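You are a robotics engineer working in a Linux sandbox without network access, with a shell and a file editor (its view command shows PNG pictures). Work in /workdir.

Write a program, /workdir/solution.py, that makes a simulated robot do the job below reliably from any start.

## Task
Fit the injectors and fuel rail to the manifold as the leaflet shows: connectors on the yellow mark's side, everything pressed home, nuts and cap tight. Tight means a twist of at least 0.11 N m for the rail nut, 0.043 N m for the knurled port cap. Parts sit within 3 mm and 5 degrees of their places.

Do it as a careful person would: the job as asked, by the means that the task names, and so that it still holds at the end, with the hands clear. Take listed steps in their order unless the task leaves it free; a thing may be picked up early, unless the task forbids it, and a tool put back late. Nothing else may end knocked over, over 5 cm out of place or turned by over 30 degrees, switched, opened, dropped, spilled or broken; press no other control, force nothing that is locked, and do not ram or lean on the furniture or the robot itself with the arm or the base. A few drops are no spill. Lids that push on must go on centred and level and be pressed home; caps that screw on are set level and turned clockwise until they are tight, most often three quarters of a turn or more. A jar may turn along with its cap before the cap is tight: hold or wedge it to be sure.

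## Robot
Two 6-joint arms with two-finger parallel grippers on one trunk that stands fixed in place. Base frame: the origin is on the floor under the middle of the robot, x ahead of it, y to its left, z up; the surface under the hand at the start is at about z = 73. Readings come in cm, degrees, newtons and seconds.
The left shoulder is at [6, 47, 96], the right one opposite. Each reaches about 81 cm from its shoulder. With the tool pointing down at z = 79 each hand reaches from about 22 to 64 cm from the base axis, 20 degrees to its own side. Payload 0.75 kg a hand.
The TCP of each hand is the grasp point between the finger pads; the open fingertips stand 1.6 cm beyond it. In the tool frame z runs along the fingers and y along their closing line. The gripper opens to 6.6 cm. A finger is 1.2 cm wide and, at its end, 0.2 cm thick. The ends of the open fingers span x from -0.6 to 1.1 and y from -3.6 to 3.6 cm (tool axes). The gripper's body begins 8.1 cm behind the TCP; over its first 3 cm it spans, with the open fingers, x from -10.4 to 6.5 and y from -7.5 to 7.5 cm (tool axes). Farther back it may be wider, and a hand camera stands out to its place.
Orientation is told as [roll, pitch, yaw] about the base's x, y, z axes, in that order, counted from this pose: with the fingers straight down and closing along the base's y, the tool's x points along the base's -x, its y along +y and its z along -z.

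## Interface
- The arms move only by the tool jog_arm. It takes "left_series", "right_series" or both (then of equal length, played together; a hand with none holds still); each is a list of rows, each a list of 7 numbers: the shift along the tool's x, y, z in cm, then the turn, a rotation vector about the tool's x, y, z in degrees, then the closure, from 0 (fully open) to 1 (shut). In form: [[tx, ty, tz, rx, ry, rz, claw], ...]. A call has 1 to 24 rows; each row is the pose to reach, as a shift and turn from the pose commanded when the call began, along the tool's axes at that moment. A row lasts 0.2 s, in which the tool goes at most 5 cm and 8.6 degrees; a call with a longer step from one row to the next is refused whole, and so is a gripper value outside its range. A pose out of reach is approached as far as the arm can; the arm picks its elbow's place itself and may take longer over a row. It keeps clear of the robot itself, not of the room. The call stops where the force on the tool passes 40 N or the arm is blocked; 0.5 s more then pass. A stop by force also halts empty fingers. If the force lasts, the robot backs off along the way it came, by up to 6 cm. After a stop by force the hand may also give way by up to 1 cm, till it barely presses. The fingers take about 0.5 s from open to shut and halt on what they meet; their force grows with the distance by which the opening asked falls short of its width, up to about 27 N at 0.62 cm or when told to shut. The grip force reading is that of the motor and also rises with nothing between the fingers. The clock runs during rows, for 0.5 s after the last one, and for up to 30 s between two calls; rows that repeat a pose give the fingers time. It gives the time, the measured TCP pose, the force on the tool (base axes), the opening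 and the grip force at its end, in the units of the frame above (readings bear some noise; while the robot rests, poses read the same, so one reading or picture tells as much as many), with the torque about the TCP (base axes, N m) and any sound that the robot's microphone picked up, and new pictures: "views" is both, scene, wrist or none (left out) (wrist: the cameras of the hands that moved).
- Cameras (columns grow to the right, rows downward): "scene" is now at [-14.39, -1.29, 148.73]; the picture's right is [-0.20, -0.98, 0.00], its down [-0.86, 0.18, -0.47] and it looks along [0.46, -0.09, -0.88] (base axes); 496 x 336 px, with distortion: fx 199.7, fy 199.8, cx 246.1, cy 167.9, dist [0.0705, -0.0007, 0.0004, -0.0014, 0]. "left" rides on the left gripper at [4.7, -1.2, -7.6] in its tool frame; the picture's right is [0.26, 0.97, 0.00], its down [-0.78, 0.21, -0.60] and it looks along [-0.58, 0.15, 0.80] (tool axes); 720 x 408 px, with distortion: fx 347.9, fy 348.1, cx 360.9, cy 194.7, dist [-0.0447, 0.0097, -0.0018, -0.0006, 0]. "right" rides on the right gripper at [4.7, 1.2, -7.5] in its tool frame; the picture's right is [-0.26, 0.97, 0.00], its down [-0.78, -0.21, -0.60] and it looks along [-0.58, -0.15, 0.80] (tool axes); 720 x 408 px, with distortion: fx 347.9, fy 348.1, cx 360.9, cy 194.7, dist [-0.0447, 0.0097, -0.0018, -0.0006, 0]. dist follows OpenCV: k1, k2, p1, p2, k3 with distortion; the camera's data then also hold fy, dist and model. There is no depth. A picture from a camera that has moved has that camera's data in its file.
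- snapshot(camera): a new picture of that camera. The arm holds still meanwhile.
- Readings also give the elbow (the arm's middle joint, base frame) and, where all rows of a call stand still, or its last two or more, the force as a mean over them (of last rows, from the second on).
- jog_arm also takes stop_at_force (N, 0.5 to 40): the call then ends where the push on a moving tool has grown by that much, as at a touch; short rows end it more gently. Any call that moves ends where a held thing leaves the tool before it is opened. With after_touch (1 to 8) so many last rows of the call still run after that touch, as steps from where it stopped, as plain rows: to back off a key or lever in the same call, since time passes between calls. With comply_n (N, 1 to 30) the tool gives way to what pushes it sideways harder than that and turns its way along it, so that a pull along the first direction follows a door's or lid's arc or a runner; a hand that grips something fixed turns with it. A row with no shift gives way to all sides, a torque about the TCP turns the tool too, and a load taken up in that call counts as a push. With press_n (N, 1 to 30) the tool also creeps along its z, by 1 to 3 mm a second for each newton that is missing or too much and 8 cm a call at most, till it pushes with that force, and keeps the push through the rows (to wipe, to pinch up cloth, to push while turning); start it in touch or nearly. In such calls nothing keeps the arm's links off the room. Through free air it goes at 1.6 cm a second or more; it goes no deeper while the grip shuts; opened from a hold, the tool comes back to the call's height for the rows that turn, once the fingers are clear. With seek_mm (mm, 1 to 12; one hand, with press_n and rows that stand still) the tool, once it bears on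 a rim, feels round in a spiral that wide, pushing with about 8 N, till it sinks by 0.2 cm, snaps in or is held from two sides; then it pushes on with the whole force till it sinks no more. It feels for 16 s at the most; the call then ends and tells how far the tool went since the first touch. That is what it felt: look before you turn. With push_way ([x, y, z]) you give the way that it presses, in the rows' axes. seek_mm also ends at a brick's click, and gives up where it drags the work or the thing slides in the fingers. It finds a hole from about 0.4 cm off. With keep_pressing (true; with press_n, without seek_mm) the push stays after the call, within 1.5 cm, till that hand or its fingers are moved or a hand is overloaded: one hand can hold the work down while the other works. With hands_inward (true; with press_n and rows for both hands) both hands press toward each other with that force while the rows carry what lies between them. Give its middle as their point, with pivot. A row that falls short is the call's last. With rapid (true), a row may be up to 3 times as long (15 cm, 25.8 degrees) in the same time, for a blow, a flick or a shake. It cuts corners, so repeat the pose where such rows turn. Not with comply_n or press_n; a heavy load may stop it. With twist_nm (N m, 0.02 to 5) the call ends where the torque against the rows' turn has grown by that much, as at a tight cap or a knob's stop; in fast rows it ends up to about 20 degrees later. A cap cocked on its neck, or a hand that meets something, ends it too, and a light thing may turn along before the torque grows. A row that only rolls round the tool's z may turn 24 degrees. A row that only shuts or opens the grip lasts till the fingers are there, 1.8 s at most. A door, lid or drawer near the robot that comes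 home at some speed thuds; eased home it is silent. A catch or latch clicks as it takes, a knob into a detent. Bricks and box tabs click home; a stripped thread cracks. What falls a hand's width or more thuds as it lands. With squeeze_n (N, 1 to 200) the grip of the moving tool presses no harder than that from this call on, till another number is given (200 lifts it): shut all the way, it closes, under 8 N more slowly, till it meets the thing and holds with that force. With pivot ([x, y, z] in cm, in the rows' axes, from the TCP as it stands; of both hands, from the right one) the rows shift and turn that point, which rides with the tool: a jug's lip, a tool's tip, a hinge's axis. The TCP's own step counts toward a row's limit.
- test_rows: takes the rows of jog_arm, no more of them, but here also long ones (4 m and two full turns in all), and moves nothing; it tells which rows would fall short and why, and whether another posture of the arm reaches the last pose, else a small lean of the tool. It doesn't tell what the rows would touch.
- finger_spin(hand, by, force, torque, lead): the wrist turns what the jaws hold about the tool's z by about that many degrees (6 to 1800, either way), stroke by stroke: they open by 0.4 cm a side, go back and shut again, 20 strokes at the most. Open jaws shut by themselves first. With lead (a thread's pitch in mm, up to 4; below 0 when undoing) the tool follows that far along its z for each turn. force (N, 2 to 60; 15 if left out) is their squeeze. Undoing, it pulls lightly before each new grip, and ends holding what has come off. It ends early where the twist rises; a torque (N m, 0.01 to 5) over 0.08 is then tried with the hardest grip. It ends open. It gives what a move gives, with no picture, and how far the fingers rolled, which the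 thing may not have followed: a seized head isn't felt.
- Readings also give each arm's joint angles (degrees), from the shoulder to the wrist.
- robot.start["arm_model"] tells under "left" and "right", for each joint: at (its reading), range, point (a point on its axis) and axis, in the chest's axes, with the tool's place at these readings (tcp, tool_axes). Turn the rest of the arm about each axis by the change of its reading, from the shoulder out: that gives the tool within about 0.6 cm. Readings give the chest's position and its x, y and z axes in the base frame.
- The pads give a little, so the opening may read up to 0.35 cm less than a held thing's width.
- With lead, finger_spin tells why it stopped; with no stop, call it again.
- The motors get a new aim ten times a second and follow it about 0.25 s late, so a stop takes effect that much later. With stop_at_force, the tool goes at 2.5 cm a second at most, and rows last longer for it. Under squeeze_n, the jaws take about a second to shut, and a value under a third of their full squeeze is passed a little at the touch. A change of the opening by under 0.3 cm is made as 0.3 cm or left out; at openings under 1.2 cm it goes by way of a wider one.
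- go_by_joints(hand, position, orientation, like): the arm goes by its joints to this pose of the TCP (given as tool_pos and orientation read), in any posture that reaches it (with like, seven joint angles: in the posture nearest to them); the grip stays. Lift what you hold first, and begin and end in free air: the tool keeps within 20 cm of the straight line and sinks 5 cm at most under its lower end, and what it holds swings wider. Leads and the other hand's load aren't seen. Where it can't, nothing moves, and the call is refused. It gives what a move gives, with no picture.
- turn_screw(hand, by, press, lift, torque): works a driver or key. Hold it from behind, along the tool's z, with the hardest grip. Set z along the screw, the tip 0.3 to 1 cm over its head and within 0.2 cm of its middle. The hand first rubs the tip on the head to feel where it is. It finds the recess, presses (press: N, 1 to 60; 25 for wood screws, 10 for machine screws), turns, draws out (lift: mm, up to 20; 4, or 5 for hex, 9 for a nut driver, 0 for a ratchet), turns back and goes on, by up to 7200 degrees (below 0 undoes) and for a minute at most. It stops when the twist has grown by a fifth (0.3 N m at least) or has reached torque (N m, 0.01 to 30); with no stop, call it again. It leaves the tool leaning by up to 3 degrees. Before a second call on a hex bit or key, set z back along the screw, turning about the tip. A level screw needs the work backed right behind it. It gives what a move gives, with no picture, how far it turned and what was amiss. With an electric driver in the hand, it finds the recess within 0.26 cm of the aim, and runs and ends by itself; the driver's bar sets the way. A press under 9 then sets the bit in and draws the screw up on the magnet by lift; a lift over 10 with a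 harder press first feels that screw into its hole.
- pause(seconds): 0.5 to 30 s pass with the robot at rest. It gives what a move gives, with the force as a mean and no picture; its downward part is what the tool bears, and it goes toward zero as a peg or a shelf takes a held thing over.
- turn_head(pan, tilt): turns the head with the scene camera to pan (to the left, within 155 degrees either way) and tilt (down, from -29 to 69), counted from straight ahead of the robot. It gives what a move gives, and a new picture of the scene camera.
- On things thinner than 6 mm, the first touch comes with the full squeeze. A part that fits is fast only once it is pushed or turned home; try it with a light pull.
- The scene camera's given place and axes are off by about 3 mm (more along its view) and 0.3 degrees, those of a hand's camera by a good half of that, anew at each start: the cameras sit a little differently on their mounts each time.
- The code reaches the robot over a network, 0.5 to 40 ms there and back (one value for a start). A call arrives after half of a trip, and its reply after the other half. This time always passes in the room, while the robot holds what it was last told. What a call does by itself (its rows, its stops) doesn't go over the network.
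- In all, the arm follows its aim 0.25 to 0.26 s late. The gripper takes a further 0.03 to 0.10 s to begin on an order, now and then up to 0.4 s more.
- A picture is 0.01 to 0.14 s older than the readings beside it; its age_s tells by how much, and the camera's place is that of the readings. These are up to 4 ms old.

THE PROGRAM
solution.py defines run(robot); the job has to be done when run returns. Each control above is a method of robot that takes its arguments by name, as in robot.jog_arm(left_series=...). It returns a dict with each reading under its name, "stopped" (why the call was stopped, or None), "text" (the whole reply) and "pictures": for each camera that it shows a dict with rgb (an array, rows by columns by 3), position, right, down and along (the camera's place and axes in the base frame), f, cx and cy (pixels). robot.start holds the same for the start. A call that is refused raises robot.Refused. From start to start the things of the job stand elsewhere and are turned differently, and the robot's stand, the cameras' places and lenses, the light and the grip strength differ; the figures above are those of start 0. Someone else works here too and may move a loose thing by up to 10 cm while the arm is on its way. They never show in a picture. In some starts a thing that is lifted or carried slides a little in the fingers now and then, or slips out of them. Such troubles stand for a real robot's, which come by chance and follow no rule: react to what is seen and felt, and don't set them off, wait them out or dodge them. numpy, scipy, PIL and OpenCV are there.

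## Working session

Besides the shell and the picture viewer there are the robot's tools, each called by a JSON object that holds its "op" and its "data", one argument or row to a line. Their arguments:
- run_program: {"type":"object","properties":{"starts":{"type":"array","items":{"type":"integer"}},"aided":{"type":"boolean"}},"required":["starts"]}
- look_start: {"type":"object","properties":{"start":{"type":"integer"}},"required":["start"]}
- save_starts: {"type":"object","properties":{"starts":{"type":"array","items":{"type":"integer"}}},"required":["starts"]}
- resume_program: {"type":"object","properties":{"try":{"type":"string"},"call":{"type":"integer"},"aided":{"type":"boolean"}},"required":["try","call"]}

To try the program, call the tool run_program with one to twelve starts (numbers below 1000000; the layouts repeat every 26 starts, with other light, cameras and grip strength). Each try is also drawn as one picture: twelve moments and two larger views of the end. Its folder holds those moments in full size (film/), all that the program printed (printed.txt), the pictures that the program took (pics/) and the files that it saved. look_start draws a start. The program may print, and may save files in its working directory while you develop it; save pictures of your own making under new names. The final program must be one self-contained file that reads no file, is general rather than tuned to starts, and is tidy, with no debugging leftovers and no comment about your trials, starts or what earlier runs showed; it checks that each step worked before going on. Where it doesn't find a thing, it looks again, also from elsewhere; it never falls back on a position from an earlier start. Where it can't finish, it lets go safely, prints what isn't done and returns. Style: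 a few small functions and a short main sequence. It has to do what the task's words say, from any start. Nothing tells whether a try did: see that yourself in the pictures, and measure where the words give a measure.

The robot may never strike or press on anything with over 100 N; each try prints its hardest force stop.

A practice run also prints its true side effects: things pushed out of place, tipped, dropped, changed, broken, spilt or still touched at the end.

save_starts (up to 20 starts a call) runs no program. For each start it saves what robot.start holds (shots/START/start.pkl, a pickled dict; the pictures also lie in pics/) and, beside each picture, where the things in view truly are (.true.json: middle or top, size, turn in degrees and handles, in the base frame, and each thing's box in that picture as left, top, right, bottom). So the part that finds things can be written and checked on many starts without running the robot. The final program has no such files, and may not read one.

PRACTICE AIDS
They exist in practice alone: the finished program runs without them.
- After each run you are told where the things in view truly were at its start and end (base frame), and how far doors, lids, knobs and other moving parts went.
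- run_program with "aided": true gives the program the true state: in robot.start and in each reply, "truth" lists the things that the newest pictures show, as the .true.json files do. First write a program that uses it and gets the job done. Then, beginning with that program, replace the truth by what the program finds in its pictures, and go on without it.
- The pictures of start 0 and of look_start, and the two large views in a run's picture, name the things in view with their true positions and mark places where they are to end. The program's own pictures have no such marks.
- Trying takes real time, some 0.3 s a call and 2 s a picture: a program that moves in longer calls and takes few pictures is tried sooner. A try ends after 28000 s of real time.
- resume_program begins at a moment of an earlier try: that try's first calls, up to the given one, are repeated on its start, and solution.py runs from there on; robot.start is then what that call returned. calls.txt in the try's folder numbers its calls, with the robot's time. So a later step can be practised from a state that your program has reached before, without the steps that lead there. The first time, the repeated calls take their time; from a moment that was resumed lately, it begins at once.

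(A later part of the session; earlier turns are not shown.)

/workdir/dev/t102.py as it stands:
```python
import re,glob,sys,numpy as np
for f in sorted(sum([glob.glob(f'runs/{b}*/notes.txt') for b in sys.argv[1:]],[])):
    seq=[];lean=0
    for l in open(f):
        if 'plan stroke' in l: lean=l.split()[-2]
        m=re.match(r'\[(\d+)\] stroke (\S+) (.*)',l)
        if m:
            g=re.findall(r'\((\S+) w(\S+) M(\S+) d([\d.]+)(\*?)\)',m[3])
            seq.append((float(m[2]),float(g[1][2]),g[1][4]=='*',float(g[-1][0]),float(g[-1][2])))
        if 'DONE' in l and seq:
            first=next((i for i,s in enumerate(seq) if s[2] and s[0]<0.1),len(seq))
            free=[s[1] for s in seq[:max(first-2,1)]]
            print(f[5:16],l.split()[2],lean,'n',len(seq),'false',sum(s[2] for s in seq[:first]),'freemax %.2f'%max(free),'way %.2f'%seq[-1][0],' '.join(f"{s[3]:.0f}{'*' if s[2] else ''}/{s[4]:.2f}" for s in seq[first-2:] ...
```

```bash
cd /workdir && cat src/e_arm.py src/g_plan.py
```

```text
# ---------------------------------------------------------------- an arm with its hand and camera

LIMITS = np.array([(-120, 120), (-95, 68), (24, 170), (-135, 135), (10, 122), (-172, 172)])
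PLAY = np.array([0.12, 0.9, 0.35, 0.15, 0.2, 0.15])      # how far each joint trails its aim
STIFFNESS = np.array([1, 4, 3.3, 0.45, 1.2, 0.2])      # N m for each degree
UPPER_ARM, FOREARM, HAND = at(5.955, 0, 30), at(0, 0, 30), at(0, 0, 19.98)
WIDE = 6.6
TOUCH = 11      # an upward force that the joints' friction does not explain


def finger_hulls(opening):
    """Convex pieces of the two fingers, as the hand's camera sees them."""
    blade = [(0.87, 0.04, 1.78), (-0.12, 0, 1.66), (-2.54, 0.67, -5), (2.07, 2.95, -4.5), (-2.54, 3.5, -5),
             (2.4, 0.6, -4.5)]
    hump = [(x, y, z) for x, z in ((3.2, -4.9), (3.5, -5.7), (3, -6.7), (0, -7), (0, -5)) for y in (0.6, 3)]
    return [np.add(piece, (0, opening / 2, 0)) * (1, side, 1) for piece in (blade, hump) for side in (1, -1)]


def finger_shape(opening):
    s = Shape(0.15)
    for a, b, c, d in (blade[:4] for blade in finger_hulls(opening)[:2]):
        for start, end in ((a, b), (b, b + 0.7 * (c - b)), (a, a + 0.6 * (d - a))):
            s.line(start, end)
    return s


@lru_cache
def hand_balls(opening):
    """Balls that fill the hand, with a margin that grows away from the fingertips: their middles and radii."""
    balls = []
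    for back in (0.1, 0.4, 0.7, 1.1, 1.6, 2.2, 3, 4, 5.2, 6.4, 7.6):
        k = min(back, 5.7)
        r = 0.08 + 0.18 * k
        for x, side in product(np.linspace(-0.06 - 0.23 * k, 0.81 + 0.13 * k, 3), (1, -1)):
            balls.append((x, side * (opening / 2 + r + 0.06 * k), TIP_Z - back, r + 0.06 * k))
    balls += [(x, y, -8.9, 2.1) for x, y in product((-1, 0.6), np.linspace(-6.5, 6.5, 8))]      # the fingers' bar
    balls += [(x, y, -11.3, 3) for x, y in product((-9.4, -7, -4, -1), (-1, 1))]       # the motor and its bracket
    balls += [(x, y, -8.2, 2) for x, y in product((3, 5.4), (-1.2, 1.2))]       # the camera
    balls += [(0, 0, z, 5) for z in (-15.5, -18, -21)]      # the wrist
    return np.array(balls)[:, :3], np.array(balls)[:, 3]


class Arm:
    def __init__(self, robot, side, things, sounds):
        self.robot, self.side, self.things, self.sounds = robot, side, things, sounds
        self.sign = 1 if side == "left" else -1
        self.shoulder = np.array([6, 47 * self.sign, 96.0])
        self.errors = np.zeros(18)      # of the joints' zeros, the shoulder's place and the tool's
        self.sightings = []
        self.opening, self.is_shut, self.held, self.grip = WIDE, False, None, EYE
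        self.read(robot.start)
        self.aim = self.read_pose
        self.camera = View(robot.start["pictures"][side])      # in the tool's frame
        self.camera.pose = inv(self.read_pose) @ self.camera.pose
        self.camera.free = self.camera.without(finger_hulls(WIDE), EYE)
        self.mount = self.camera.pose

    # ------------------------------------------------ kinematics

    def forward(self, q, errors=np.zeros(18)):
        a = np.moveaxis(q + errors[:6], -1, 0)
        return (at(self.shoulder) @ twist(errors[6:12]) @ rz(a[0]) @ ry(a[1]) @ UPPER_ARM @ ry(a[2]) @ FOREARM
                @ rz(a[3]) @ ry(a[4]) @ rz(a[5]) @ HAND @ twist(errors[12:]))

    def backward(self, T, errors=np.zeros(18)):
        """Joint angles for a pose; where it is out of reach, the elbow comes out straight."""
        T = inv(at(self.shoulder) @ twist(errors[6:12])) @ T @ inv(HAND @ twist(errors[12:]))
        x, y, z = np.moveaxis(T[..., :3, 3], -1, 0)
        upper, crook, fore = np.hypot(5.955, 30), np.arctan2(5.955, 30), FOREARM[2, 3]
        bend = np.arccos(np.clip((x * x + y * y + z * z - upper ** 2 - fore ** 2) / (2 * upper * fore), -1, 1))
        rise = np.arctan2(np.hypot(x, y), z) - np.arctan2(fore * np.sin(bend), upper + fore * np.cos(bend))
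        q = [np.degrees(a) for a in (np.arctan2(y, x), rise - crook, bend + crook)]
        M = ry(-q[1] - q[2]) @ rz(-q[0]) @ T
        q += [np.degrees(np.arctan2(M[..., 1, 2], M[..., 0, 2])), tilt_of(M),
              np.degrees(np.arctan2(M[..., 2, 1], -M[..., 2, 0]))]
        return np.stack(q, -1) - errors[:6]

    def joints(self, T):
        return self.backward(T, self.errors)

    def margin(self, T):
        """Degrees left to the nearest joint limit; negative if the pose cannot be taken."""
        q = self.joints(T)
        return np.minimum(q - LIMITS[:, 0], LIMITS[:, 1] - q).min(-1)

    @property
    def pose(self):
        return self.forward(self.q, self.errors)

    def room(self, poses, opening=None, skip=(), cap=3.0):
        """The gap that the hand, with what it holds, has at each pose."""
        points, radii = hand_balls(round(self.opening if opening is None else opening, 1))
        if self.held and self.held not in skip:
            load = carry(inv(self.grip), self.held.shape.probes)
            points, radii = np.r_[points, load], np.r_[radii, np.zeros(len(load))]
        things = [t for t in self.things if t is not self.held and t not in skip]
        return clearance(things, carry(poses, points), radii, cap)

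    # ------------------------------------------------ moves

    def read(self, reply):
        self.reply = reply
        roll, pitch, yaw = reply[self.side + "_orientation"]
        self.read_pose = at(reply[self.side + "_tool_pos"]) @ rz(yaw) @ ry(pitch) @ rx(roll) @ DOWN
        self.q = self.backward(self.read_pose)
        self.width = reply[self.side + "_grip_width"]
        self.force, self.torque = np.array([reply[self.side + "_contact_force"], reply[self.side + "_wrist_torque"]])
        self.sounds += [line for line in reply["text"].splitlines() if line.startswith("heard")]

    def send(self, aims, **options):
        """One call that takes the commanded pose through these aims."""
        claw = 1.0 if self.is_shut else 1 - self.opening / WIDE
        steps = inv(self.aim) @ aims
        rows = np.c_[steps[:, :3, 3], rotation_of(steps), np.full(len(aims), claw)]
        self.read(self.robot.jog_arm(**{self.side + "_series": rows.tolist()}, **options))
        self.aim = self.read_pose if self.reply["stopped"] else aims[-1]
        if self.held:
            self.held.pose = self.pose @ inv(self.grip)
            if self.width < 0.55 * self.opening:
                lost, self.held = self.held, None
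                raise Trouble(f"the {lost.kind.name} slipped from the fingers")

    def nudge(self, *shifts, **options):
        """Shift the commanded pose, row by row, without turning it."""
        self.send(at(np.array(shifts)) @ self.aim, **options)

    def follow(self, path, pace=3.5, **options):
        """Take the joints along a dense path, with each aim a little ahead to make up for friction."""
        aims, changes = [self.backward(self.aim)], np.diff(np.r_[[self.q], path], axis=0)
        lead = aims[0] - self.q
        for q, change in zip(path, changes):
            lead = np.clip(lead + 12 * PLAY * change, -PLAY, PLAY)
            aims.append(q + lead)
        poses = self.forward(np.array(aims))
        steps = inv(poses[:-1]) @ poses[1:]
        effort = np.cumsum(np.maximum(np.linalg.norm(steps[:, :3, 3], axis=1) / pace,
                                      np.linalg.norm(rotation_of(steps), axis=1) / min(7.5, 4 * pace)))
        marks = np.linspace(0, effort[-1], int(effort[-1]) + 2)[1:]
        aims = np.array([np.interp(marks, np.r_[0, effort], joint) for joint in np.transpose(aims)]).T
        for part in np.array_split(self.forward(aims), (len(aims) + 23) // 24):
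            self.send(part, **options)
            if self.reply["stopped"] and "twist_nm" in options:
                return
            if self.reply["stopped"]:
                raise Trouble(f"the {self.side} arm was stopped: {self.reply['stopped']}")
        self.aim = self.forward(aims[-1] + 0.5 * (np.abs(lead) == PLAY) * (self.q - path[-1]))

    def slide(self, T, pace=1.5, **options):
        """Move the tool in a straight line."""
        start, share = self.pose, np.linspace(0, 1, 21)[1:, None]
        way = np.r_[rotation_of(T @ inv(start)), T[:3, 3] - start[:3, 3]]
        path = twist(share * way, start[:3, 3]) @ start
        if self.margin(path).min() < min(self.margin(start), 0) - 6:
            raise Trouble(f"the {self.side} arm cannot reach that far")
        self.follow(self.joints(path), pace, **options)

    def settle(self, T, within=0.07):
        """Come down to the pose again and again, each joint from one side, till the readings agree with it.

        Where the hand bears on something, it stays just above that.
        """
        if apart(self.pose[:3, 3], T[:3, 3]) > 0.9 or np.abs(self.joints(T) - self.q).max() > 3:
            self.slide(T)
        trail = []  # dbg
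        for gain in (0.9, 0.5, 0.4, 0.3, 0.3):
            goal = self.joints(T)
            side = np.where(self.joints(lifted(-1, T)) > goal - 0.03, 1, -1)
            back = side * (2 * PLAY + (0.3, 0.7, 0.4, 0.3, 0.3, 0.2))
            self.send(self.forward(goal + side * PLAY - np.outer((1, 1, 0.4, 0), back)))
            miss = (self.pose - T)[:3, 3]
            trail.append(-self.force[2] if self.force[2] > TOUCH else np.linalg.norm(miss * (1, 1, 0.5)))  # dbg
            if np.linalg.norm(miss) > 1.3:
                raise Trouble(f"the {self.side} hand is held up")
            if self.force[2] > TOUCH or self.reply["stopped"]:
                T = lifted(miss[2] + 0.1, T)
                continue
            self.aim = at(gain * miss) @ self.aim
            if np.linalg.norm(miss * (1, 1, 0.5)) < within:
                break
        note("settle" if trail[-1] < 2 * within and min(trail) > 0 else "UNSETTLED", np.array(trail))

    def springiness(self, point):
        """How far each joint gives for each newton that pushes up at this point."""
        moved = carry(self.forward(self.q + 0.01 * np.eye(6), self.errors) @ inv(self.pose), point) - point
        return np.degrees(moved[:, 2]) / STIFFNESS

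    def push(self, point, force, give):
        """Push straight down at a point of the hand or its load, which may sink by give, or till something snaps.

        Gives the lowest height that the tool has reached.
        """
        start, aim, idle = self.pose, self.backward(self.aim), np.clip(self.force[2], 2, 6)
        spring, wanted, sounds, lowest = self.springiness(point), 0, len(self.sounds), start[2, 3]
        trail = []  # dbg
        for _ in range(12):
            wanted += min(4, force + idle - self.force[2])
            sunk = np.clip(start[2, 3] - self.pose[2, 3] + 0.15, 0, give)
            level = aim + self.joints(lifted(-sunk, start)) - self.joints(start)
            self.send(self.forward(np.tile(level - wanted * spring, (3, 1))))
            trail.append((round(self.force[2] - idle), start[2, 3] - self.pose[2, 3]))  # dbg
            lowest = min(lowest, self.pose[2, 3])
            is_hard = self.force[2] - idle > force - 1 or np.linalg.norm(self.force) > 35
            if is_hard or self.reply["stopped"] or len(self.sounds) > sounds or lowest < start[2, 3] - give - 0.5:
                break
        note("push", idle, *np.array(trail).T, (self.pose - start)[:2, 3], self.force)
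        if not self.reply["stopped"]:
            self.send(self.forward(level - np.outer((0.6, 0.2, 0), wanted * spring)))
        return lowest

    def pull(self):
        """Pull the held thing straight up, harder and harder, till it is heard to come away."""
        height, aim, spring = self.pose[2, 3], self.backward(self.aim), self.springiness(self.held.middle)
        sounds = len(self.sounds)
        for force in range(8, 50, 3):
            self.send(self.forward(np.tile(aim + force * spring, (3, 1))))
            note("pull", force, self.pose[2, 3] - height, self.force, self.width)
            if len(self.sounds) > sounds:
                return
            if self.pose[2, 3] > height + 0.9 or np.linalg.norm(self.force) > 35:
                break
        self.send(self.forward(aim + np.outer((0.5, 0), force * spring)))
        raise Trouble(f"the {self.held.kind.name} does not come away")

    def route(self, T, opening):
        """A path of the joints to a pose, lifted over whatever is in the way; only its ends come close to things."""
        goal, ends, routes = self.joints(T), np.array([self.pose, T]), []
        at_ends = self.room(ends, opening)
        for bend, up, down in sorted(product((0, 1), range(6), range(6)), key=sum):
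            lift = 7 * np.array([0, -1, bend, 0, 0, 0])
            stops = [self.q, self.q + up * lift, goal + down * lift, goal]
            path = np.concatenate([np.linspace(a, b, int(np.abs(b - a).max() / 1.5) + 2)[1:]
                                   for a, b in zip(stops, stops[1:])])
            poses = self.forward(path, self.errors)
            need = (at_ends + 0.15 * apart(poses[:, None, :3, 3], ends[:, :3, 3])).min(1, initial=2.5) - 0.2
            spare = (self.room(poses, opening) - need) / np.maximum(need - 0.3, 0.1)
            if spare.min() > 0:
                return path
            routes.append((path, spare.min()))
        path, spare = max(routes, key=score_of)
        note("travel room", spare, at_ends)
        if spare < -1:
            raise Trouble(f"the {self.side} arm has no free way")
        return path

    def travel(self, T, opening=None):
        """Rise clear of things, then go to a pose by the joints."""
        opening = opening or self.opening
        rises = lifted(np.arange(0, 13, 1.5), self.pose)
        rises = rises[:max(1, np.argmin(np.r_[self.margin(rises) > -3, False]))]
        k = self.room(rises, max(self.opening, opening), cap=1.5).round(2).argmax()
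        if k:
            self.slide(rises[k])
        path, self.opening = self.route(T, opening), opening
        self.follow(path, 2.5 if self.held else 3.5)
        if apart(self.pose[:3, 3], T[:3, 3]) > 3:
            raise Trouble(f"the {self.side} arm fell short of its goal")

    def swing(self, centre, angle, rise=0.0, **options):
        """Turn the tool about the upright line through a point."""
        share = np.linspace(0, 1, 25)[1:, None]
        self.follow(self.joints(twist(share * (0, 0, angle, 0, 0, rise), centre) @ self.pose), 2, **options)

    def fingers(self, opening, squeeze=200):
        """Open to this width, or with 0 shut with this force."""
        self.opening, self.is_shut = opening or self.opening, not opening
        self.send(np.array([self.aim] * 4), squeeze_n=squeeze)
        self.opening = opening or self.width

    def effort(self, poses, opening, skip=()):
        """How awkward it is to work at each tool pose; infinite if it cannot be done."""
        cost = np.full(poses.shape[:-2], np.inf)
        good = poses[..., 2, 2] < -0.5
        T = poses[good]
        margin = np.min([self.margin(T), self.margin(lifted(3, T)), self.margin(T @ at(0, 0, -5))], 0)
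        room = np.where(margin > 0, 0.4, -1)
        for back in (0, 4):
            left = room > -0.5
            if left.any():
                room[left] = np.minimum(room[left], self.room(T[left] @ at(0, 0, -back), opening, skip, 0.4))
        cramped = np.select([room < -0.5, room < -0.15], [np.inf, 6]) + 8 * (0.4 - room) ** 2
        strain = np.clip(1 - margin / 20, 0, 1)
        cost[good] = strain ** 2 + 2 * strain ** 8 + cramped
        return cost

    def stroke_effort(self, poses, opening, skip, count):
        """The worst effort on the way from each pose through the next count poses, which go round in a circle."""
        cost = self.effort(poses, opening, skip)
        if count:
            q = self.joints(poses)
            cost += (np.abs(np.roll(q, -1, -3) - q).max(-1) / 45) ** 4
        return np.max([np.roll(cost, -k, -2) for k in range(count + 1)], 0)

    def park(self):
        self.travel(at(27, 55 * self.sign, 103) @ DOWN, WIDE)

    # ------------------------------------------------ looking

    def snap(self):
        """A picture by the hand's camera, once the arm has come to rest."""
        self.read(self.robot.pause(seconds=0.5))
        view = View(self.robot.snapshot(camera=self.side)["pictures"][self.side])
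        view.pose = self.pose @ self.mount
        view.free = view.without(finger_hulls(self.width), self.pose)
        view.q = self.q
        return view

    def views_from(self, T):
        """A picture from this pose, or none if the hand does not get there."""
        try:
            self.travel(T, WIDE)
        except Trouble as trouble:
            note("no view", trouble)
            return []
        return [self.snap()]

    def viewpoints(self, point, distance, least_room=2.5):
        """Tool poses from which the camera has the point in clear sight, just past the fingertips."""
        lean, aside, roll = grid((-20, 0, 18, 35, 50), (-20, 0, 20), range(-180, 180, 45))
        toward = point - self.shoulder
        poses = rz(np.degrees(np.arctan2(toward[1], toward[0]))) @ ry(-lean) @ rx(aside) @ DOWN @ rz(roll)
        eye = self.mount[:3, 3]
        poses = at(point) @ poses @ at(-eye - distance * unit((PAD_X, 0, 3.0) - eye))
        eyes = carry(poses, eye)
        poses = poses[(self.margin(poses) > 8) & (unit(eyes - point)[:, 2] > 0.55)]
        if len(poses):
            poses = poses[self.room(poses, WIDE, cap=least_room + 1) > least_room]
        return poses

    def fit_mount(self, views):
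        """Find how the camera truly sits on the hand, from where it shows the open fingers."""
        for view in views:
            view.pose, view.free = self.mount, np.ones_like(view.free)
        fingers, _ = fit_edges(views, finger_shape(WIDE), EYE, (0.17, 0.17), self.mount[:3, 3],
                               reaches=(24, 16, 10, 6, 4, 3))
        self.mount = inv(fingers) @ self.mount

    def sight(self, view, manifold):
        """Learn the arm's errors from where a picture shows the manifold."""
        T, tool, known = manifold.pose, self.forward(view.q, self.errors)[:3, 3], len(self.sightings)
        view.pose = self.forward(view.q, self.errors) @ self.mount
        if known < 4:
            turns = np.r_[[(0, 0, 0)], grid(*[np.linspace(-8, 8, 21)] * 3).T] / (1 if known < 2 else 2)
            poses = at(tool) @ turn(turns) @ at(-tool) @ T
            T = poses[edge_scores(view, manifold.shape, poses).argmax()]
        T, match = fit_edges([view], manifold.shape, T, (2, 0.7), tool, reaches=(12, 8, 5, 3, 3))
        points = view.outline(manifold.shape, T)[0]
        if match < 0.5 or len(points) < 200:
            return
        points = points[RANDOM.permutation(len(points))[:20]]
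        self.sightings.append((view.q, carry(manifold.pose @ inv(T), points), unit(carry(inv(view.pose), points))))
        q, points, rays = map(np.array, zip(*self.sightings))
        doubt = np.repeat((1, 4, 0.5, 1.5, 0.1, 0.15), 3)

        def misfit(errors):
            seen = unit(carry(inv(self.forward(q, errors) @ self.mount), points))
            return np.r_[(seen - rays).ravel() / 0.005, errors / doubt]

        self.errors = least_squares(misfit, self.errors, loss="soft_l1").x


# ---------------------------------------------------------------- choosing arm and grip

@dataclass
class Move:
    arm: Arm
    width: float
    source: np.ndarray      # the thing's pose now; a round thing may count as turned about its axis
    grip: np.ndarray
    target: np.ndarray
    is_last: bool = True


def cheapest(costs, complaint):
    if np.isinf(costs.min()):
        raise Trouble(complaint)
    return np.unravel_index(costs.argmin(), costs.shape)


def efforts(arms, thing, poses, grips, count=0):
    """The effort for each pose of the thing, each arm and each grip; after setbacks, chance has a say."""
    costs = np.empty(poses.shape[:-2] + (len(arms), len(grips)))
    for (a, arm), width in product(enumerate(arms), set(grips.width)):
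        alike = grips.width == width
        tools = poses[..., None, :, :] @ grips.pose[alike]
        costs[..., a, alike] = arm.stroke_effort(tools, width + SLACK, [thing], count)
    return costs + grips.risk + RANDOM.uniform(0, 0.3 * thing.setbacks, costs.shape)


def odd_grips(arms, thing, poses):
    """The easiest of many grips that pinch a thing askew, for where square ones lack room or reach."""
    def easiest(grips, count):
        return grips[np.argsort(efforts(arms, thing, poses, grips).min((0, 1)))[:count]]

    holds = []
    for _ in range(20):
        grips = thing.kind.grips[RANDOM.integers(len(thing.kind.grips), size=6000 // len(poses))]
        change = twist(RANDOM.uniform(-1, 1, (len(grips), 6)) * (32, 8, 32, 0.1, 0, 0.1), (PAD_X, 0, 1.1))
        grips.pose, grips.risk, grips.is_spare = grips.pose @ change, 8.5 * (1 - change[:, 1, 1]), True
        holds.append(easiest(grips, 50))
    return easiest(thing.kind.keeping_clear(holds), 30)


def stopovers(bench, thing, rests):
    """Free places where the thing could be put down on the table."""
    kind, n = thing.kind, 1500
    places = RANDOM.uniform((25, -45, 0), (60, 45, 0), (n, 3)) * RANDOM.choice([(1, 1, 1), (1, 0.3, 1)], n)
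    poses = at(places) @ kind.strewn(n, rests)
    points = carry(poses, kind.shape.probes)
    free = clearance(bench.others(thing), points * (1, 1, 0) + (TABLE + 1.5) * UP, np.zeros(1), floor=-99) > 2.4
    may_roll = kind.is_round & (tilt_of(poses) > 10)
    return poses[free & (bench.inset(points).min(1) > 2.5 + 6 * may_roll)][:60 if kind.is_round else 150]


def is_cramped(arms, thing, obstacle):
    """Whether this further obstacle would leave no good way to take the thing."""
    grips, poses = thing.kind.grips, thing.pose @ SPINS
    tools = (poses[:, None] @ grips.pose)[efforts(arms, thing, poses, grips).min(1) < 4]
    points, radii = hand_balls(grips.width[0] + SLACK)
    return not len(tools) or clearance([obstacle], carry(tools, points), radii, floor=-99).max() < 1


def plan(bench, thing, seat, stroke=0, by_table=False):
    """The next move that brings the thing to its seat, by way of the table if need be.

    From the seat, the hand is to have room for a clockwise stroke of so many degrees.
    """
    def least(poses, count=0, extra=0.0):
        """For each row of poses, each arm and each grip: the least effort, and the pose that has it."""
        costs = efforts(arms, thing, poses, grips, count) + np.reshape(extra, (-1, 1, 1))
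        return costs.min(1), costs.argmin(1)

    arms, kind, grips = bench.arms, thing.kind, thing.kind.grips
    ways = kind.spins if kind is RAIL else SPINS
    to_turn = np.sqrt(np.abs(yaw_of(ways))) / 10 * (kind is INJECTOR)
    here, there = (thing.pose @ kind.spins)[None], (seat @ ways)[None]
    if least(here)[0].min() > 2 and kind is not RAIL:
        grips = np.concatenate([grips, odd_grips(arms, thing, here[0])]).view(np.recarray)
    (take, take_as), (put, put_as) = least(here), least(there, stroke // 15, to_turn)
    sight = grips.pose[:, 2, :3] @ unit(arms[0].mount[:3, 3] - (PAD_X, 0, 1.2))
    slant = 1 + grips.pose[:, 2, 2] + 5 * np.abs(sight - (0.9 if kind is INJECTOR else 1))
    put = np.where(grips.is_spare, np.inf, put + slant * (2 if stroke else 1))
    if by_table or (take + put).min() > put.min() + 3:
        stops = stopovers(bench, thing, kind.rests[:2])[:, None] @ kind.spins[::2]
        (costs, costs_as), onward = least(stops), put[0]
        for _ in range(3):
            values = 3 + (costs + onward).min((1, 2), initial=30 if by_table else np.inf)[:, None, None]
            onward = np.minimum(put[0], (costs + values).min(0, initial=np.inf))
        put, put_as, there = np.r_[put, costs + values], np.r_[put_as, costs_as], [*there, *stops]
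        put[0] = np.inf if by_table else put[0]
    k, a, g = cheapest(take + put, f"there is no way to get hold of the {kind.name}")
    note("plan", kind.name, arms[a].side, "direct" if k == 0 else "relay", "cost", take[0, a, g], put[k, a, g], "pitch", 180 - tilt_of(grips.pose[g]), "top", bool(grips.pose[g][2, 0] > 0), "hold", f"w{grips.width[g]:.2f}s{grips.risk[g]:.1f}")
    source, target = here[0, take_as[0, a, g]], there[k][put_as[k, a, g]]
    return Move(arms[a], grips.width[g], source, grips.pose[g], target, k == 0)


def rolling(T):
    """The poses through which a fallen rail rolls on the table, nearly a quarter turn toward upright."""
    poses = T[..., None, :, :] @ ry(np.arange(0, 81, 5))
    heights = poses[..., 2:3, 3] - carry(poses, RAIL.shape.corners)[..., 2].min(-1, keepdims=True)
    shifts = heights * UP + np.radians(5) * np.cumsum(heights, -2) * np.cross(poses[..., :3, 1], UP)
    return at(shifts - shifts[..., :1, :]) @ poses


def is_open(bench, thing, paths):
    """Along which of these paths the thing stays on the table and clear of all others."""
    points = carry(paths, thing.shape.probes).reshape(len(paths), -1, 3)
    return np.minimum(clearance(bench.others(thing), points, np.zeros(1), floor=-99), bench.inset(points).min(1)) > 0.6


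def plan_roll(bench, rail):
    """The move that rolls a fallen rail by a bracket, or else one that takes it to where there is room for that."""
    arms, grips = bench.arms, RAIL.keeping_clear(BRACKETS)
    stops = np.r_[[rail.pose], stopovers(bench, rail, ry((-90, 180)))]
    paths = rolling(stops)[:, ::4]
    onward = efforts(arms, rail, paths[:, -1], RAIL.grips).min((1, 2)) / 4
    onward[~is_open(bench, rail, paths)] = np.inf
    total = efforts(arms, rail, paths, grips).max(1) + onward[:, None, None]
    is_ready = total[0].min() < 3
    if not is_ready:
        grips = RAIL.grips
        costs = efforts(arms, rail, stops, grips)
        total = costs[0] + costs + 3 * total.min((1, 2), keepdims=True)
    k, a, g = cheapest(total[:1] if is_ready else total, "there is no room to set the rail upright")
    note("plan roll", arms[a].side, is_ready, total[k, a, g], tilt_of(rail.pose), tilt_of(stops[k]))
    return Move(arms[a], grips.width[g], rail.pose, grips.pose[g], stops[k], is_ready)


def grip_effort(arms, thing, askew=False):
    """The effort of the easiest grip on a thing where it lies."""
    poses = thing.pose @ thing.kind.spins
    return efforts(arms, thing, poses, odd_grips(arms, thing, poses) if askew else thing.kind.grips).min(initial=np.inf)


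def fingertip_on(arm, thing, place):
    """The best tool pose that has a corner of the shut fingertips on top of a thing, over a place, and its room."""
    top, turns = at(*place[:2], carry(thing.pose, thing.shape.corners)[:, 2].max()), SPINS @ DOWN
    for spread in (25, 12, 6, 3, 1):
        turns = (turn(RANDOM.normal(size=(60, len(turns), 3)) * spread) @ turns).reshape(-1, 4, 4)
        poses = top @ turns @ at(0.45 * np.sign(turns[:, 2, 0]) - PAD_X, 0, -TIP_Z)
        margin = arm.margin(poses)
        room = arm.room(poses, 0.1, [thing], 0) + np.minimum(margin, 0.01 * margin)
        turns = turns[np.argsort(-room)[:24]]
    note("fingertip", room.max(), arm.joints(poses[room.argmax()]), turns[0, 2, :3])
    return poses[room.argmax()], room.max()


def plan_drag(bench, thing):
    """A stroke, too short to topple the thing, that draws it toward where it can be gripped; None if there is none."""
    arm = min(bench.arms, key=lambda a: apart(a.shoulder, thing.middle))
    angles, lengths = grid(range(0, 360, 15), (4, 8, 12))
    ways = rz(angles)[:, :3, 0]
    paths = at(ways[:, None] * np.outer(lengths, np.linspace(0.1, 1, 10))[..., None]) @ thing.pose
    costs = efforts([arm], thing, paths[:, -1:] @ thing.kind.spins[::2], thing.kind.grips).min((1, 2, 3)) + lengths / 8
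    costs[~is_open(bench, thing, paths)] = np.inf
    way = ways[costs.argmin()]
    note("plan drag", angles[costs.argmin()], lengths[costs.argmin()], costs.min())
    T, room = fingertip_on(arm, thing, thing.middle - 0.45 * way)
    if np.isinf(costs.min()) or room < -0.6:
        return None
    return Move(arm, 0.1, thing.pose, inv(thing.pose) @ T, at(2.1 * way) @ thing.pose, False)


def plan_aside(bench, arm):
    """A pose on the table in which the held thing can be put down, at rest if the grip allows it."""
    hanging = turn(rotation_of(DOWN @ inv(arm.grip)))
    for rests in (arm.held.kind.rests[:1], arm.held.kind.rests[:2], [hanging]):
        stops = (stopovers(bench, arm.held, rests)[:, None] @ arm.held.kind.spins).reshape(-1, 4, 4)
        costs = arm.effort(stops @ arm.grip, arm.opening + SLACK, [arm.held])
        if np.any(costs < 5):
            return stops[(costs + 0.02 * apart(stops[:, :3, 3], arm.held.middle)).argmin()]
    raise Trouble(f"there is no room to put down the {arm.held.kind.name}")


def plan_stroke(bench, thing, angle):
    """A grip from which an upright thing can be turned by this angle or a good part of it, and that part."""
    grips = thing.kind.holds[0]
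    grips = grips[(grips.pose[:, 2, 2] < -0.65) & (np.abs(grips.pose[:, 1, 1]) > 0.99)]
    poses = at(thing.pose[:3, 3]) @ SPINS[::-1 if angle > 0 else 1]
    extra = 0.5 * (1 + grips.pose[:, 2, 2]) + [[0.1 * (arm is not bench.busy)] for arm in bench.arms]
    for count in range(min(8, int(abs(angle) / 15) + 1), 0, -1):
        costs = efforts(bench.arms, thing, poses, grips, count) + extra
        if costs.min() < 0.5 + 3 / count:
            k, a, g = np.unravel_index(costs.argmin(), costs.shape)
            note("plan stroke", bench.arms[a].side, costs.min(), 180 - tilt_of(grips.pose[g]), count)
            grip = inv(thing.pose) @ poses[k] @ grips.pose[g]
            move = Move(bench.arms[a], grips.width[g], thing.pose, grip, thing.pose)
            return move, np.clip(angle, -15 * count, 15 * count)
    raise Trouble(f"no hand has room to turn the {thing.kind.name}")
```

```bash
cd /workdir && ls runs | grep -E "start(25|51|77|103)$"; python3 dev/t102.py 04 05 | cut -c1-190 | tail -90
```

```text
030_start25
038_start51
042_start103
041_start58 cap 7.5 n 12 false 0 freemax 0.04 way -0.01 -120/-0.01 -119/0.15 -9*/-0.17 -15*/-0.16 -13*/-0.13
041_start59 nut 22.5 n 20 false 0 freemax 0.18 way -0.13 -120/0.17 -119/0.33 -0*/-0.07 -119/0.37
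041_start59 nut 0.0 n 20 false 0 freemax 0.07 way -0.07 -119/0.10 -120/0.01 -60*/-0.11 -5*/-0.04 -7*/0.02
041_start59 cap 0.0 n 11 false 0 freemax 0.04 way 0.01 -120/0.01 -120/0.02 -75*/-0.13 -11*/-0.05 -9*/-0.11
041_start60 nut 0.0 n 20 false 0 freemax 0.05 way -0.08 -120/-0.02 -120/-0.07 -68*/-0.18 -11*/-0.04 -12*/0.03
041_start60 nut 0.0 n 20 false 0 freemax 0.10 way -0.08 -120/0.07 -120/0.01 -64*/-0.21 -10*/-0.04 -12*/0.01
041_start60 cap 0.0 n 11 false 0 freemax 0.05 way 0.01 -120/0.05 -120/0.07 -60*/-0.09 -14*/-0.06 -11*/-0.11
041_start62 nut 37.5 n 20 false 0 freemax 0.19 way -0.14 -120/0.20 -119/0.37 -21*/0.15 -119/0.38
041_start62 nut 7.5 n 20 false 0 freemax 0.08 way -0.08 -120/0.06 -120/0.05 -34*/-0.14 -42*/0.00 -6*/-0.12
041_start62 cap 7.5 n 13 false 0 freemax 0.06 way -0.04 -118/0.21 -119/0.19 -11*/-0.12 -10*/-0.13 -8*/-0.10
041_start63 nut 7.5 n 20 false 0 freemax 0.10 way -0.07 -120/0.04 -120/0.05 -56*/-0.19 -3*/-0.15 -4*/-0.01
041_start63 nut 0.0 n 20 false 0 freemax 0.07 way -0.07 -120/-0.04 -119/0.03 -65*/0.03 -6*/0.00 -6*/0.05
041_start63 cap 15.0 n 11 false 0 freemax 0.12 way 0.01 -120/0.11 -120/0.11 -56*/-0.13 -8*/-0.18 -5*/-0.16
041_start64 nut 0.0 n 20 false 0 freemax 0.10 way -0.07 -120/-0.01 -120/0.11 -50*/-0.02 -21*/0.21 -3*/0.02
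041_start64 nut 0.0 n 20 false 0 freemax 0.11 way -0.08 -120/0.06 -120/0.00 -67*/-0.04 -9*/0.08 -8*/0.05
041_start64 cap 0.0 n 11 false 0 freemax 0.08 way 0.01 -119/0.03 -120/0.02 -60*/-0.09 -18*/-0.13 -15*/-0.15
041_start65 nut 0.0 n 19 false 0 freemax 0.06 way -0.07 -119/0.07 -120/0.02 -106*/0.23 -66*/-0.01 -7*/-0.04
041_start65 nut 0.0 n 20 false 0 freemax 0.10 way -0.10 -120/-0.06 -120/0.02 -88*/0.05 -29*/0.06 -30*/0.05
041_start65 cap 0.0 n 11 false 0 freemax 0.09 way 0.00 -120/0.02 -120/-0.01 -74*/-0.11 -15*/-0.11 -17*/-0.09
041_start67 nut 37.5 n 40 false 0 freemax 0.24 way -0.31 -75/0.12 -75/0.07 -21*/0.11 -75/0.14 -75/0.12 -75/0.15 -75/0.13 -75/0.17 -75/0.25 -75/0.03 -75/0.00 -27*/0.04 
041_start67 nut 37.5 n 39 false 0 freemax 0.33 way -0.31 -75/0.27 -74/0.29 -3*/-0.12 -4*/-0.03
041_start67 cap 22.5 n 11 false 0 freemax 0.12 way -0.04 -119/0.12 -118/0.27 -16*/-0.21 -119/0.27
041_start69 nut 0.0 n 20 false 0 freemax 0.09 way -0.07 -120/0.06 -120/0.02 -62*/-0.19 -7*/-0.05 -7*/-0.02
041_start69 nut 0.0 n 20 false 0 freemax 0.13 way -0.08 -120/-0.01 -120/0.03 -29*/-0.12 -31*/0.05 -32*/-0.07
041_start69 cap 0.0 n 11 false 0 freemax 0.07 way 0.01 -120/0.03 -120/0.02 -59*/-0.16 -16*/-0.09 -15*/-0.12
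041_start72 nut 7.5 n 20 false 0 freemax 0.06 way -0.07 -120/0.10 -120/0.03 -17*/-0.21 -25*/-0.13 -27*/-0.09
041_start72 nut 0.0 n 20 false 0 freemax 0.09 way -0.08 -120/0.06 -120/-0.01 -62*/-0.31 -9*/0.01 -9*/-0.03
041_start72 cap 15.0 n 11 false 0 freemax 0.12 way 0.01 -120/0.12 -120/0.06 -50*/-0.03 -10*/-0.13 -20*/-0.16
041_start78 nut 37.5 n 20 false 0 freemax 0.20 way -0.11 -120/0.17 -120/0.14 -48*/-0.19 -2*/-0.04 -119/0.45
041_start78 nut 7.5 n 20 false 0 freemax 0.08 way -0.07 -120/0.04 -119/0.00 -55*/-0.19 -3*/-0.02 -3*/0.01
041_start78 cap 0.0 n 11 false 0 freemax 0.02 way 0.01 -120/0.03 -120/0.02 -74*/-0.12 -9*/-0.11 -16*/-0.08
042_start10 nut 22.5 n 20 false 0 freemax 0.14 way -0.08 -120/0.08 -120/0.09 -48*/-0.21 -1*/-0.05 -57*/0.08
042_start10 nut 0.0 n 20 false 0 freemax 0.09 way -0.07 -120/0.04 -120/0.07 -34*/-0.23 -7*/-0.16 -21*/0.07
042_start10 cap 0.0 n 11 false 0 freemax 0.07 way 0.01 -120/0.07 -120/0.02 -63*/-0.12 -15*/-0.12 -13*/-0.11
042_start10 nut 0.0 n 20 false 0 freemax 0.08 way -0.07 -119/0.03 -120/-0.03 -51*/-0.22 -4*/0.15 -1*/-0.05
042_start10 nut 0.0 n 20 false 0 freemax 0.08 way -0.07 -120/0.13 -120/0.05 -46*/-0.23 -20*/0.19 -3*/0.04
042_start10 cap 0.0 n 11 false 0 freemax 0.05 way 0.01 -120/-0.04 -120/0.01 -57*/-0.08 -9*/-0.06 -15*/-0.10
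042_start10 nut 37.5 n 41 false 0 freemax 0.18 way -0.30 -75/0.09 -74/0.26 -2*/0.02 -2*/-0.05 -74/0.22 -75/0.28 -74/0.29 -2*/0.04 -1*/-0.02
042_start10 nut 7.5 n 21 false 0 freemax 0.09 way -0.10 -120/0.04 -120/0.01 -7*/-0.03 -9*/-0.02 -9*/0.03
042_start10 cap 37.5 n 12 false 0 freemax 0.20 way -0.07 -119/0.23 -120/0.36 -18*/-0.15
042_start79 nut 15.0 n 20 false 0 freemax 0.14 way -0.07 -120/0.09 -120/0.11 -30*/-0.21 -41*/0.03 -7*/-0.15
042_start79 nut 22.5 n 20 false 0 freemax 0.16 way -0.11 -120/0.12 -120/0.14 -35*/0.04 -34*/-0.08 -119/0.38
042_start79 cap 0.0 n 11 false 0 freemax 0.03 way 0.01 -120/-0.02 -120/0.00 -60*/-0.05 -16*/-0.08 -13*/-0.11
042_start80 nut 30.0 n 20 false 0 freemax 0.16 way -0.15 -120/0.12 -120/0.09 -46*/-0.29 -118/0.48 -119/0.42
042_start80 nut 7.5 n 20 false 0 freemax 0.06 way -0.08 -120/0.01 -120/0.06 -104*/0.05 -120/0.01 -71*/-0.09 -12*/-0.15 -14*/-0.03
042_start80 cap 0.0 n 11 false 0 freemax 0.06 way 0.01 -120/0.05 -120/0.06 -54*/-0.10 -13*/-0.09 -9*/-0.09
042_start81 nut 7.5 n 20 false 0 freemax 0.08 way -0.06 -120/0.05 -120/0.05 -38*/-0.10 -5*/-0.14 -5*/-0.11
042_start81 nut 0.0 n 20 false 0 freemax 0.10 way -0.10 -119/0.09 -120/0.05 -80*/-0.26 -28*/-0.16 -30*/-0.02
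042_start81 cap 15.0 n 11 false 0 freemax 0.11 way 0.02 -120/0.11 -120/0.09 -49*/-0.10 -10*/-0.13 -6*/-0.14
042_start82 nut 22.5 n 20 false 0 freemax 0.13 way -0.08 -120/0.07 -120/0.10 -65*/-0.08 -10*/-0.11 -12*/-0.11
042_start82 nut 0.0 n 20 false 0 freemax 0.06 way -0.08 -120/0.07 -120/0.04 -32*/-0.20 -22*/-0.01 -39*/-0.04
042_start82 cap 0.0 n 11 false 0 freemax 0.07 way -0.01 -120/0.07 -120/0.10 -55*/-0.10 -103*/-0.03 -17*/-0.11
042_start83 nut 37.5 n 33 false 0 freemax 0.20 way -0.10 -75/0.11 -74/0.32 -0*/-0.02 -2*/0.01
042_start83 nut 37.5 n 37 false 0 freemax 0.15 way -0.27 -75/0.09 -75/0.03 -43*/-0.16 -74/0.32 -1*/-0.01
042_start83 cap 22.5 n 12 false 1 freemax 0.14 way 0.01 -119/0.14 -120/0.10 -31*/-0.15 -9*/-0.16 -12*/-0.20
042_start85 nut 22.5 n 20 false 0 freemax 0.16 way -0.13 -118/0.43 -119/0.41 -1*/-0.03
042_start85 nut 0.0 n 20 false 0 freemax 0.08 way -0.08 -120/0.03 -120/0.04 -32*/-0.11 -38*/0.02 -23*/-0.02
042_start85 cap 0.0 n 11 false 0 freemax 0.09 way 0.00 -120/0.06 -120/0.04 -83*/-0.11 -13*/-0.11 -13*/-0.09
042_start91 nut 0.0 n 20 false 0 freemax 0.09 way -0.08 -120/0.05 -120/0.00 -68*/-0.17 -12*/0.00 -12*/-0.06
042_start91 nut 0.0 n 20 false 0 freemax 0.12 way -0.08 -120/0.12 -120/0.04 -70*/0.00 -13*/0.02 -13*/0.05
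042_start91 cap 0.0 n 11 false 0 freemax 0.06 way 0.01 -120/-0.03 -120/0.01 -63*/-0.10 -12*/-0.11 -13*/-0.12
042_start99 nut 37.5 n 20 false 0 freemax 0.28 way -0.10 -120/0.25 -120/0.24 -96*/-0.04 -21*/0.08 -34*/-0.07
042_start99 nut 0.0 n 20 false 0 freemax 0.08 way -0.07 -119/0.11 -120/0.06 -37*/-0.19 -21*/0.03 -21*/0.03
042_start99 cap 15.0 n 11 false 0 freemax 0.12 way -0.03 -119/0.21 -119/0.26 -6*/-0.14
049_start10 nut 37.5 n 20 false 0 freemax 0.19 way -0.17 -120/0.19 -118/0.49 -106*/-0.23 -119/0.45
049_start10 nut 7.5 n 20 false 0 freemax 0.09 way -0.07 -120/0.09 -120/0.05 -16*/-0.23 -19*/-0.12 -27*/-0.06
049_start10 cap 0.0 n 11 false 0 freemax 0.02 way 0.00 -120/0.05 -120/0.00 -92*/-0.11 -16*/-0.11 -13*/-0.10
049_start10 nut 37.5 n 37 false 0 freemax 0.31 way -0.09 -60/0.20 -60/0.21 -51*/-0.34 -58/0.57 -25*/0.30
049_start10 nut 15.0 n 21 false 0 freemax 0.13 way -0.10 -120/-0.03 -120/0.02 -10*/-0.02 -9*/-0.08 -11*/-0.04
049_start10 cap 0.0 n 11 false 0 freemax 0.04 way 0.01 -120/-0.02 -120/0.02 -81*/-0.16 -10*/-0.15 -13*/-0.13
049_start10 nut 7.5 n 20 false 0 freemax 0.11 way -0.08 -120/0.05 -120/0.04 -73*/-0.20 -16*/-0.12 -17*/-0.11
049_start10 nut 0.0 n 20 false 0 freemax 0.07 way -0.10 -120/0.02 -120/0.00 -86*/-0.20 -23*/-0.02 -32*/0.00
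049_start10 cap 15.0 n 11 false 0 freemax 0.08 way 0.02 -120/0.09 -120/0.06 -45*/-0.12 -13*/-0.15 -8*/-0.13
049_start11 nut 30.0 n 22 false 0 freemax 0.18 way -0.15 -120/0.11 -120/0.10 -20*/-0.01 -20*/-0.12 -21*/-0.04
049_start11 nut 0.0 n 20 false 0 freemax 0.07 way -0.07 -120/0.00 -120/0.10 -64*/-0.13 -6*/0.03 -6*/0.00
049_start11 cap 7.5 n 12 false 0 freemax 0.01 way -0.01 -120/0.03 -119/0.16 -10*/-0.18 -9*/-0.19 -9*/-0.16
049_start11 nut 45.0 n 38 false 0 freemax 0.19 way -0.12 -60/0.18 -60/0.22 -20*/0.16 -59/0.39 -59/0.42
049_start11 nut 30.0 n 25 false 0 freemax 0.24 way -0.25 -119/0.26 -120/0.28 -21*/0.05 -119/0.23 -22*/0.05 -33*/0.01 -32*/-0.03
049_start11 cap 37.5 n 13 false 0 freemax 0.21 way 0.02 -90/0.18 -90/0.22 -20*/-0.17 -15*/-0.14
049_start12 nut 15.0 n 20 false 0 freemax 0.09 way -0.07 -120/0.09 -120/0.07 -20*/-0.18 -25*/-0.02 -26*/-0.12
049_start12 nut 7.5 n 20 false 0 freemax 0.11 way -0.07 -120/0.04 -120/0.02 -53*/-0.24 -4*/0.07 -3*/0.05
049_start12 cap 0.0 n 11 false 0 freemax 0.06 way 0.01 -120/-0.01 -120/-0.03 -73*/-0.09 -13*/-0.07 -16*/-0.09
049_start18 nut 15.0 n 21 false 0 freemax 0.10 way -0.10 -120/0.09 -120/0.00 -10*/-0.10 -10*/-0.10 -10*/-0.14
049_start18 nut 22.5 n 20 false 0 freemax 0.15 way -0.06 -120/0.13 -119/0.13 -38*/-0.20 -4*/-0.13 -3*/-0.14
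049_start18 cap 0.0 n 11 false 0 freemax 0.07 way 0.01 -120/0.01 -120/0.03 -54*/-0.13 -14*/-0.15 -10*/-0.08
049_start44 nut 22.5 n 21 false 0 freemax 0.15 way -0.10 -120/0.07 -120/0.02 -11*/-0.04 -12*/-0.01 -12*/-0.05
049_start44 nut 22.5 n 20 false 0 freemax 0.17 way -0.08 -120/0.10 -120/0.09 -69*/-0.05 -11*/-0.11 -12*/-0.13
049_start70 nut 22.5 n 21 false 0 freemax 0.14 way -0.10 -120/0.12 -120/0.02 -11*/-0.07 -11*/-0.05 -11*/-0.08
049_start96 nut 22.5 n 20 false 0 freemax 0.14 way -0.07 -120/0.09 -120/0.08 -52*/-0.01 -2*/-0.04 -3*/-0.08
049_start96 nut 22.5 n 20 false 0 freemax 0.22 way -0.10 -120/0.07 -120/0.10 -37*/-0.19 -119/0.31 -3*/-0.01
```

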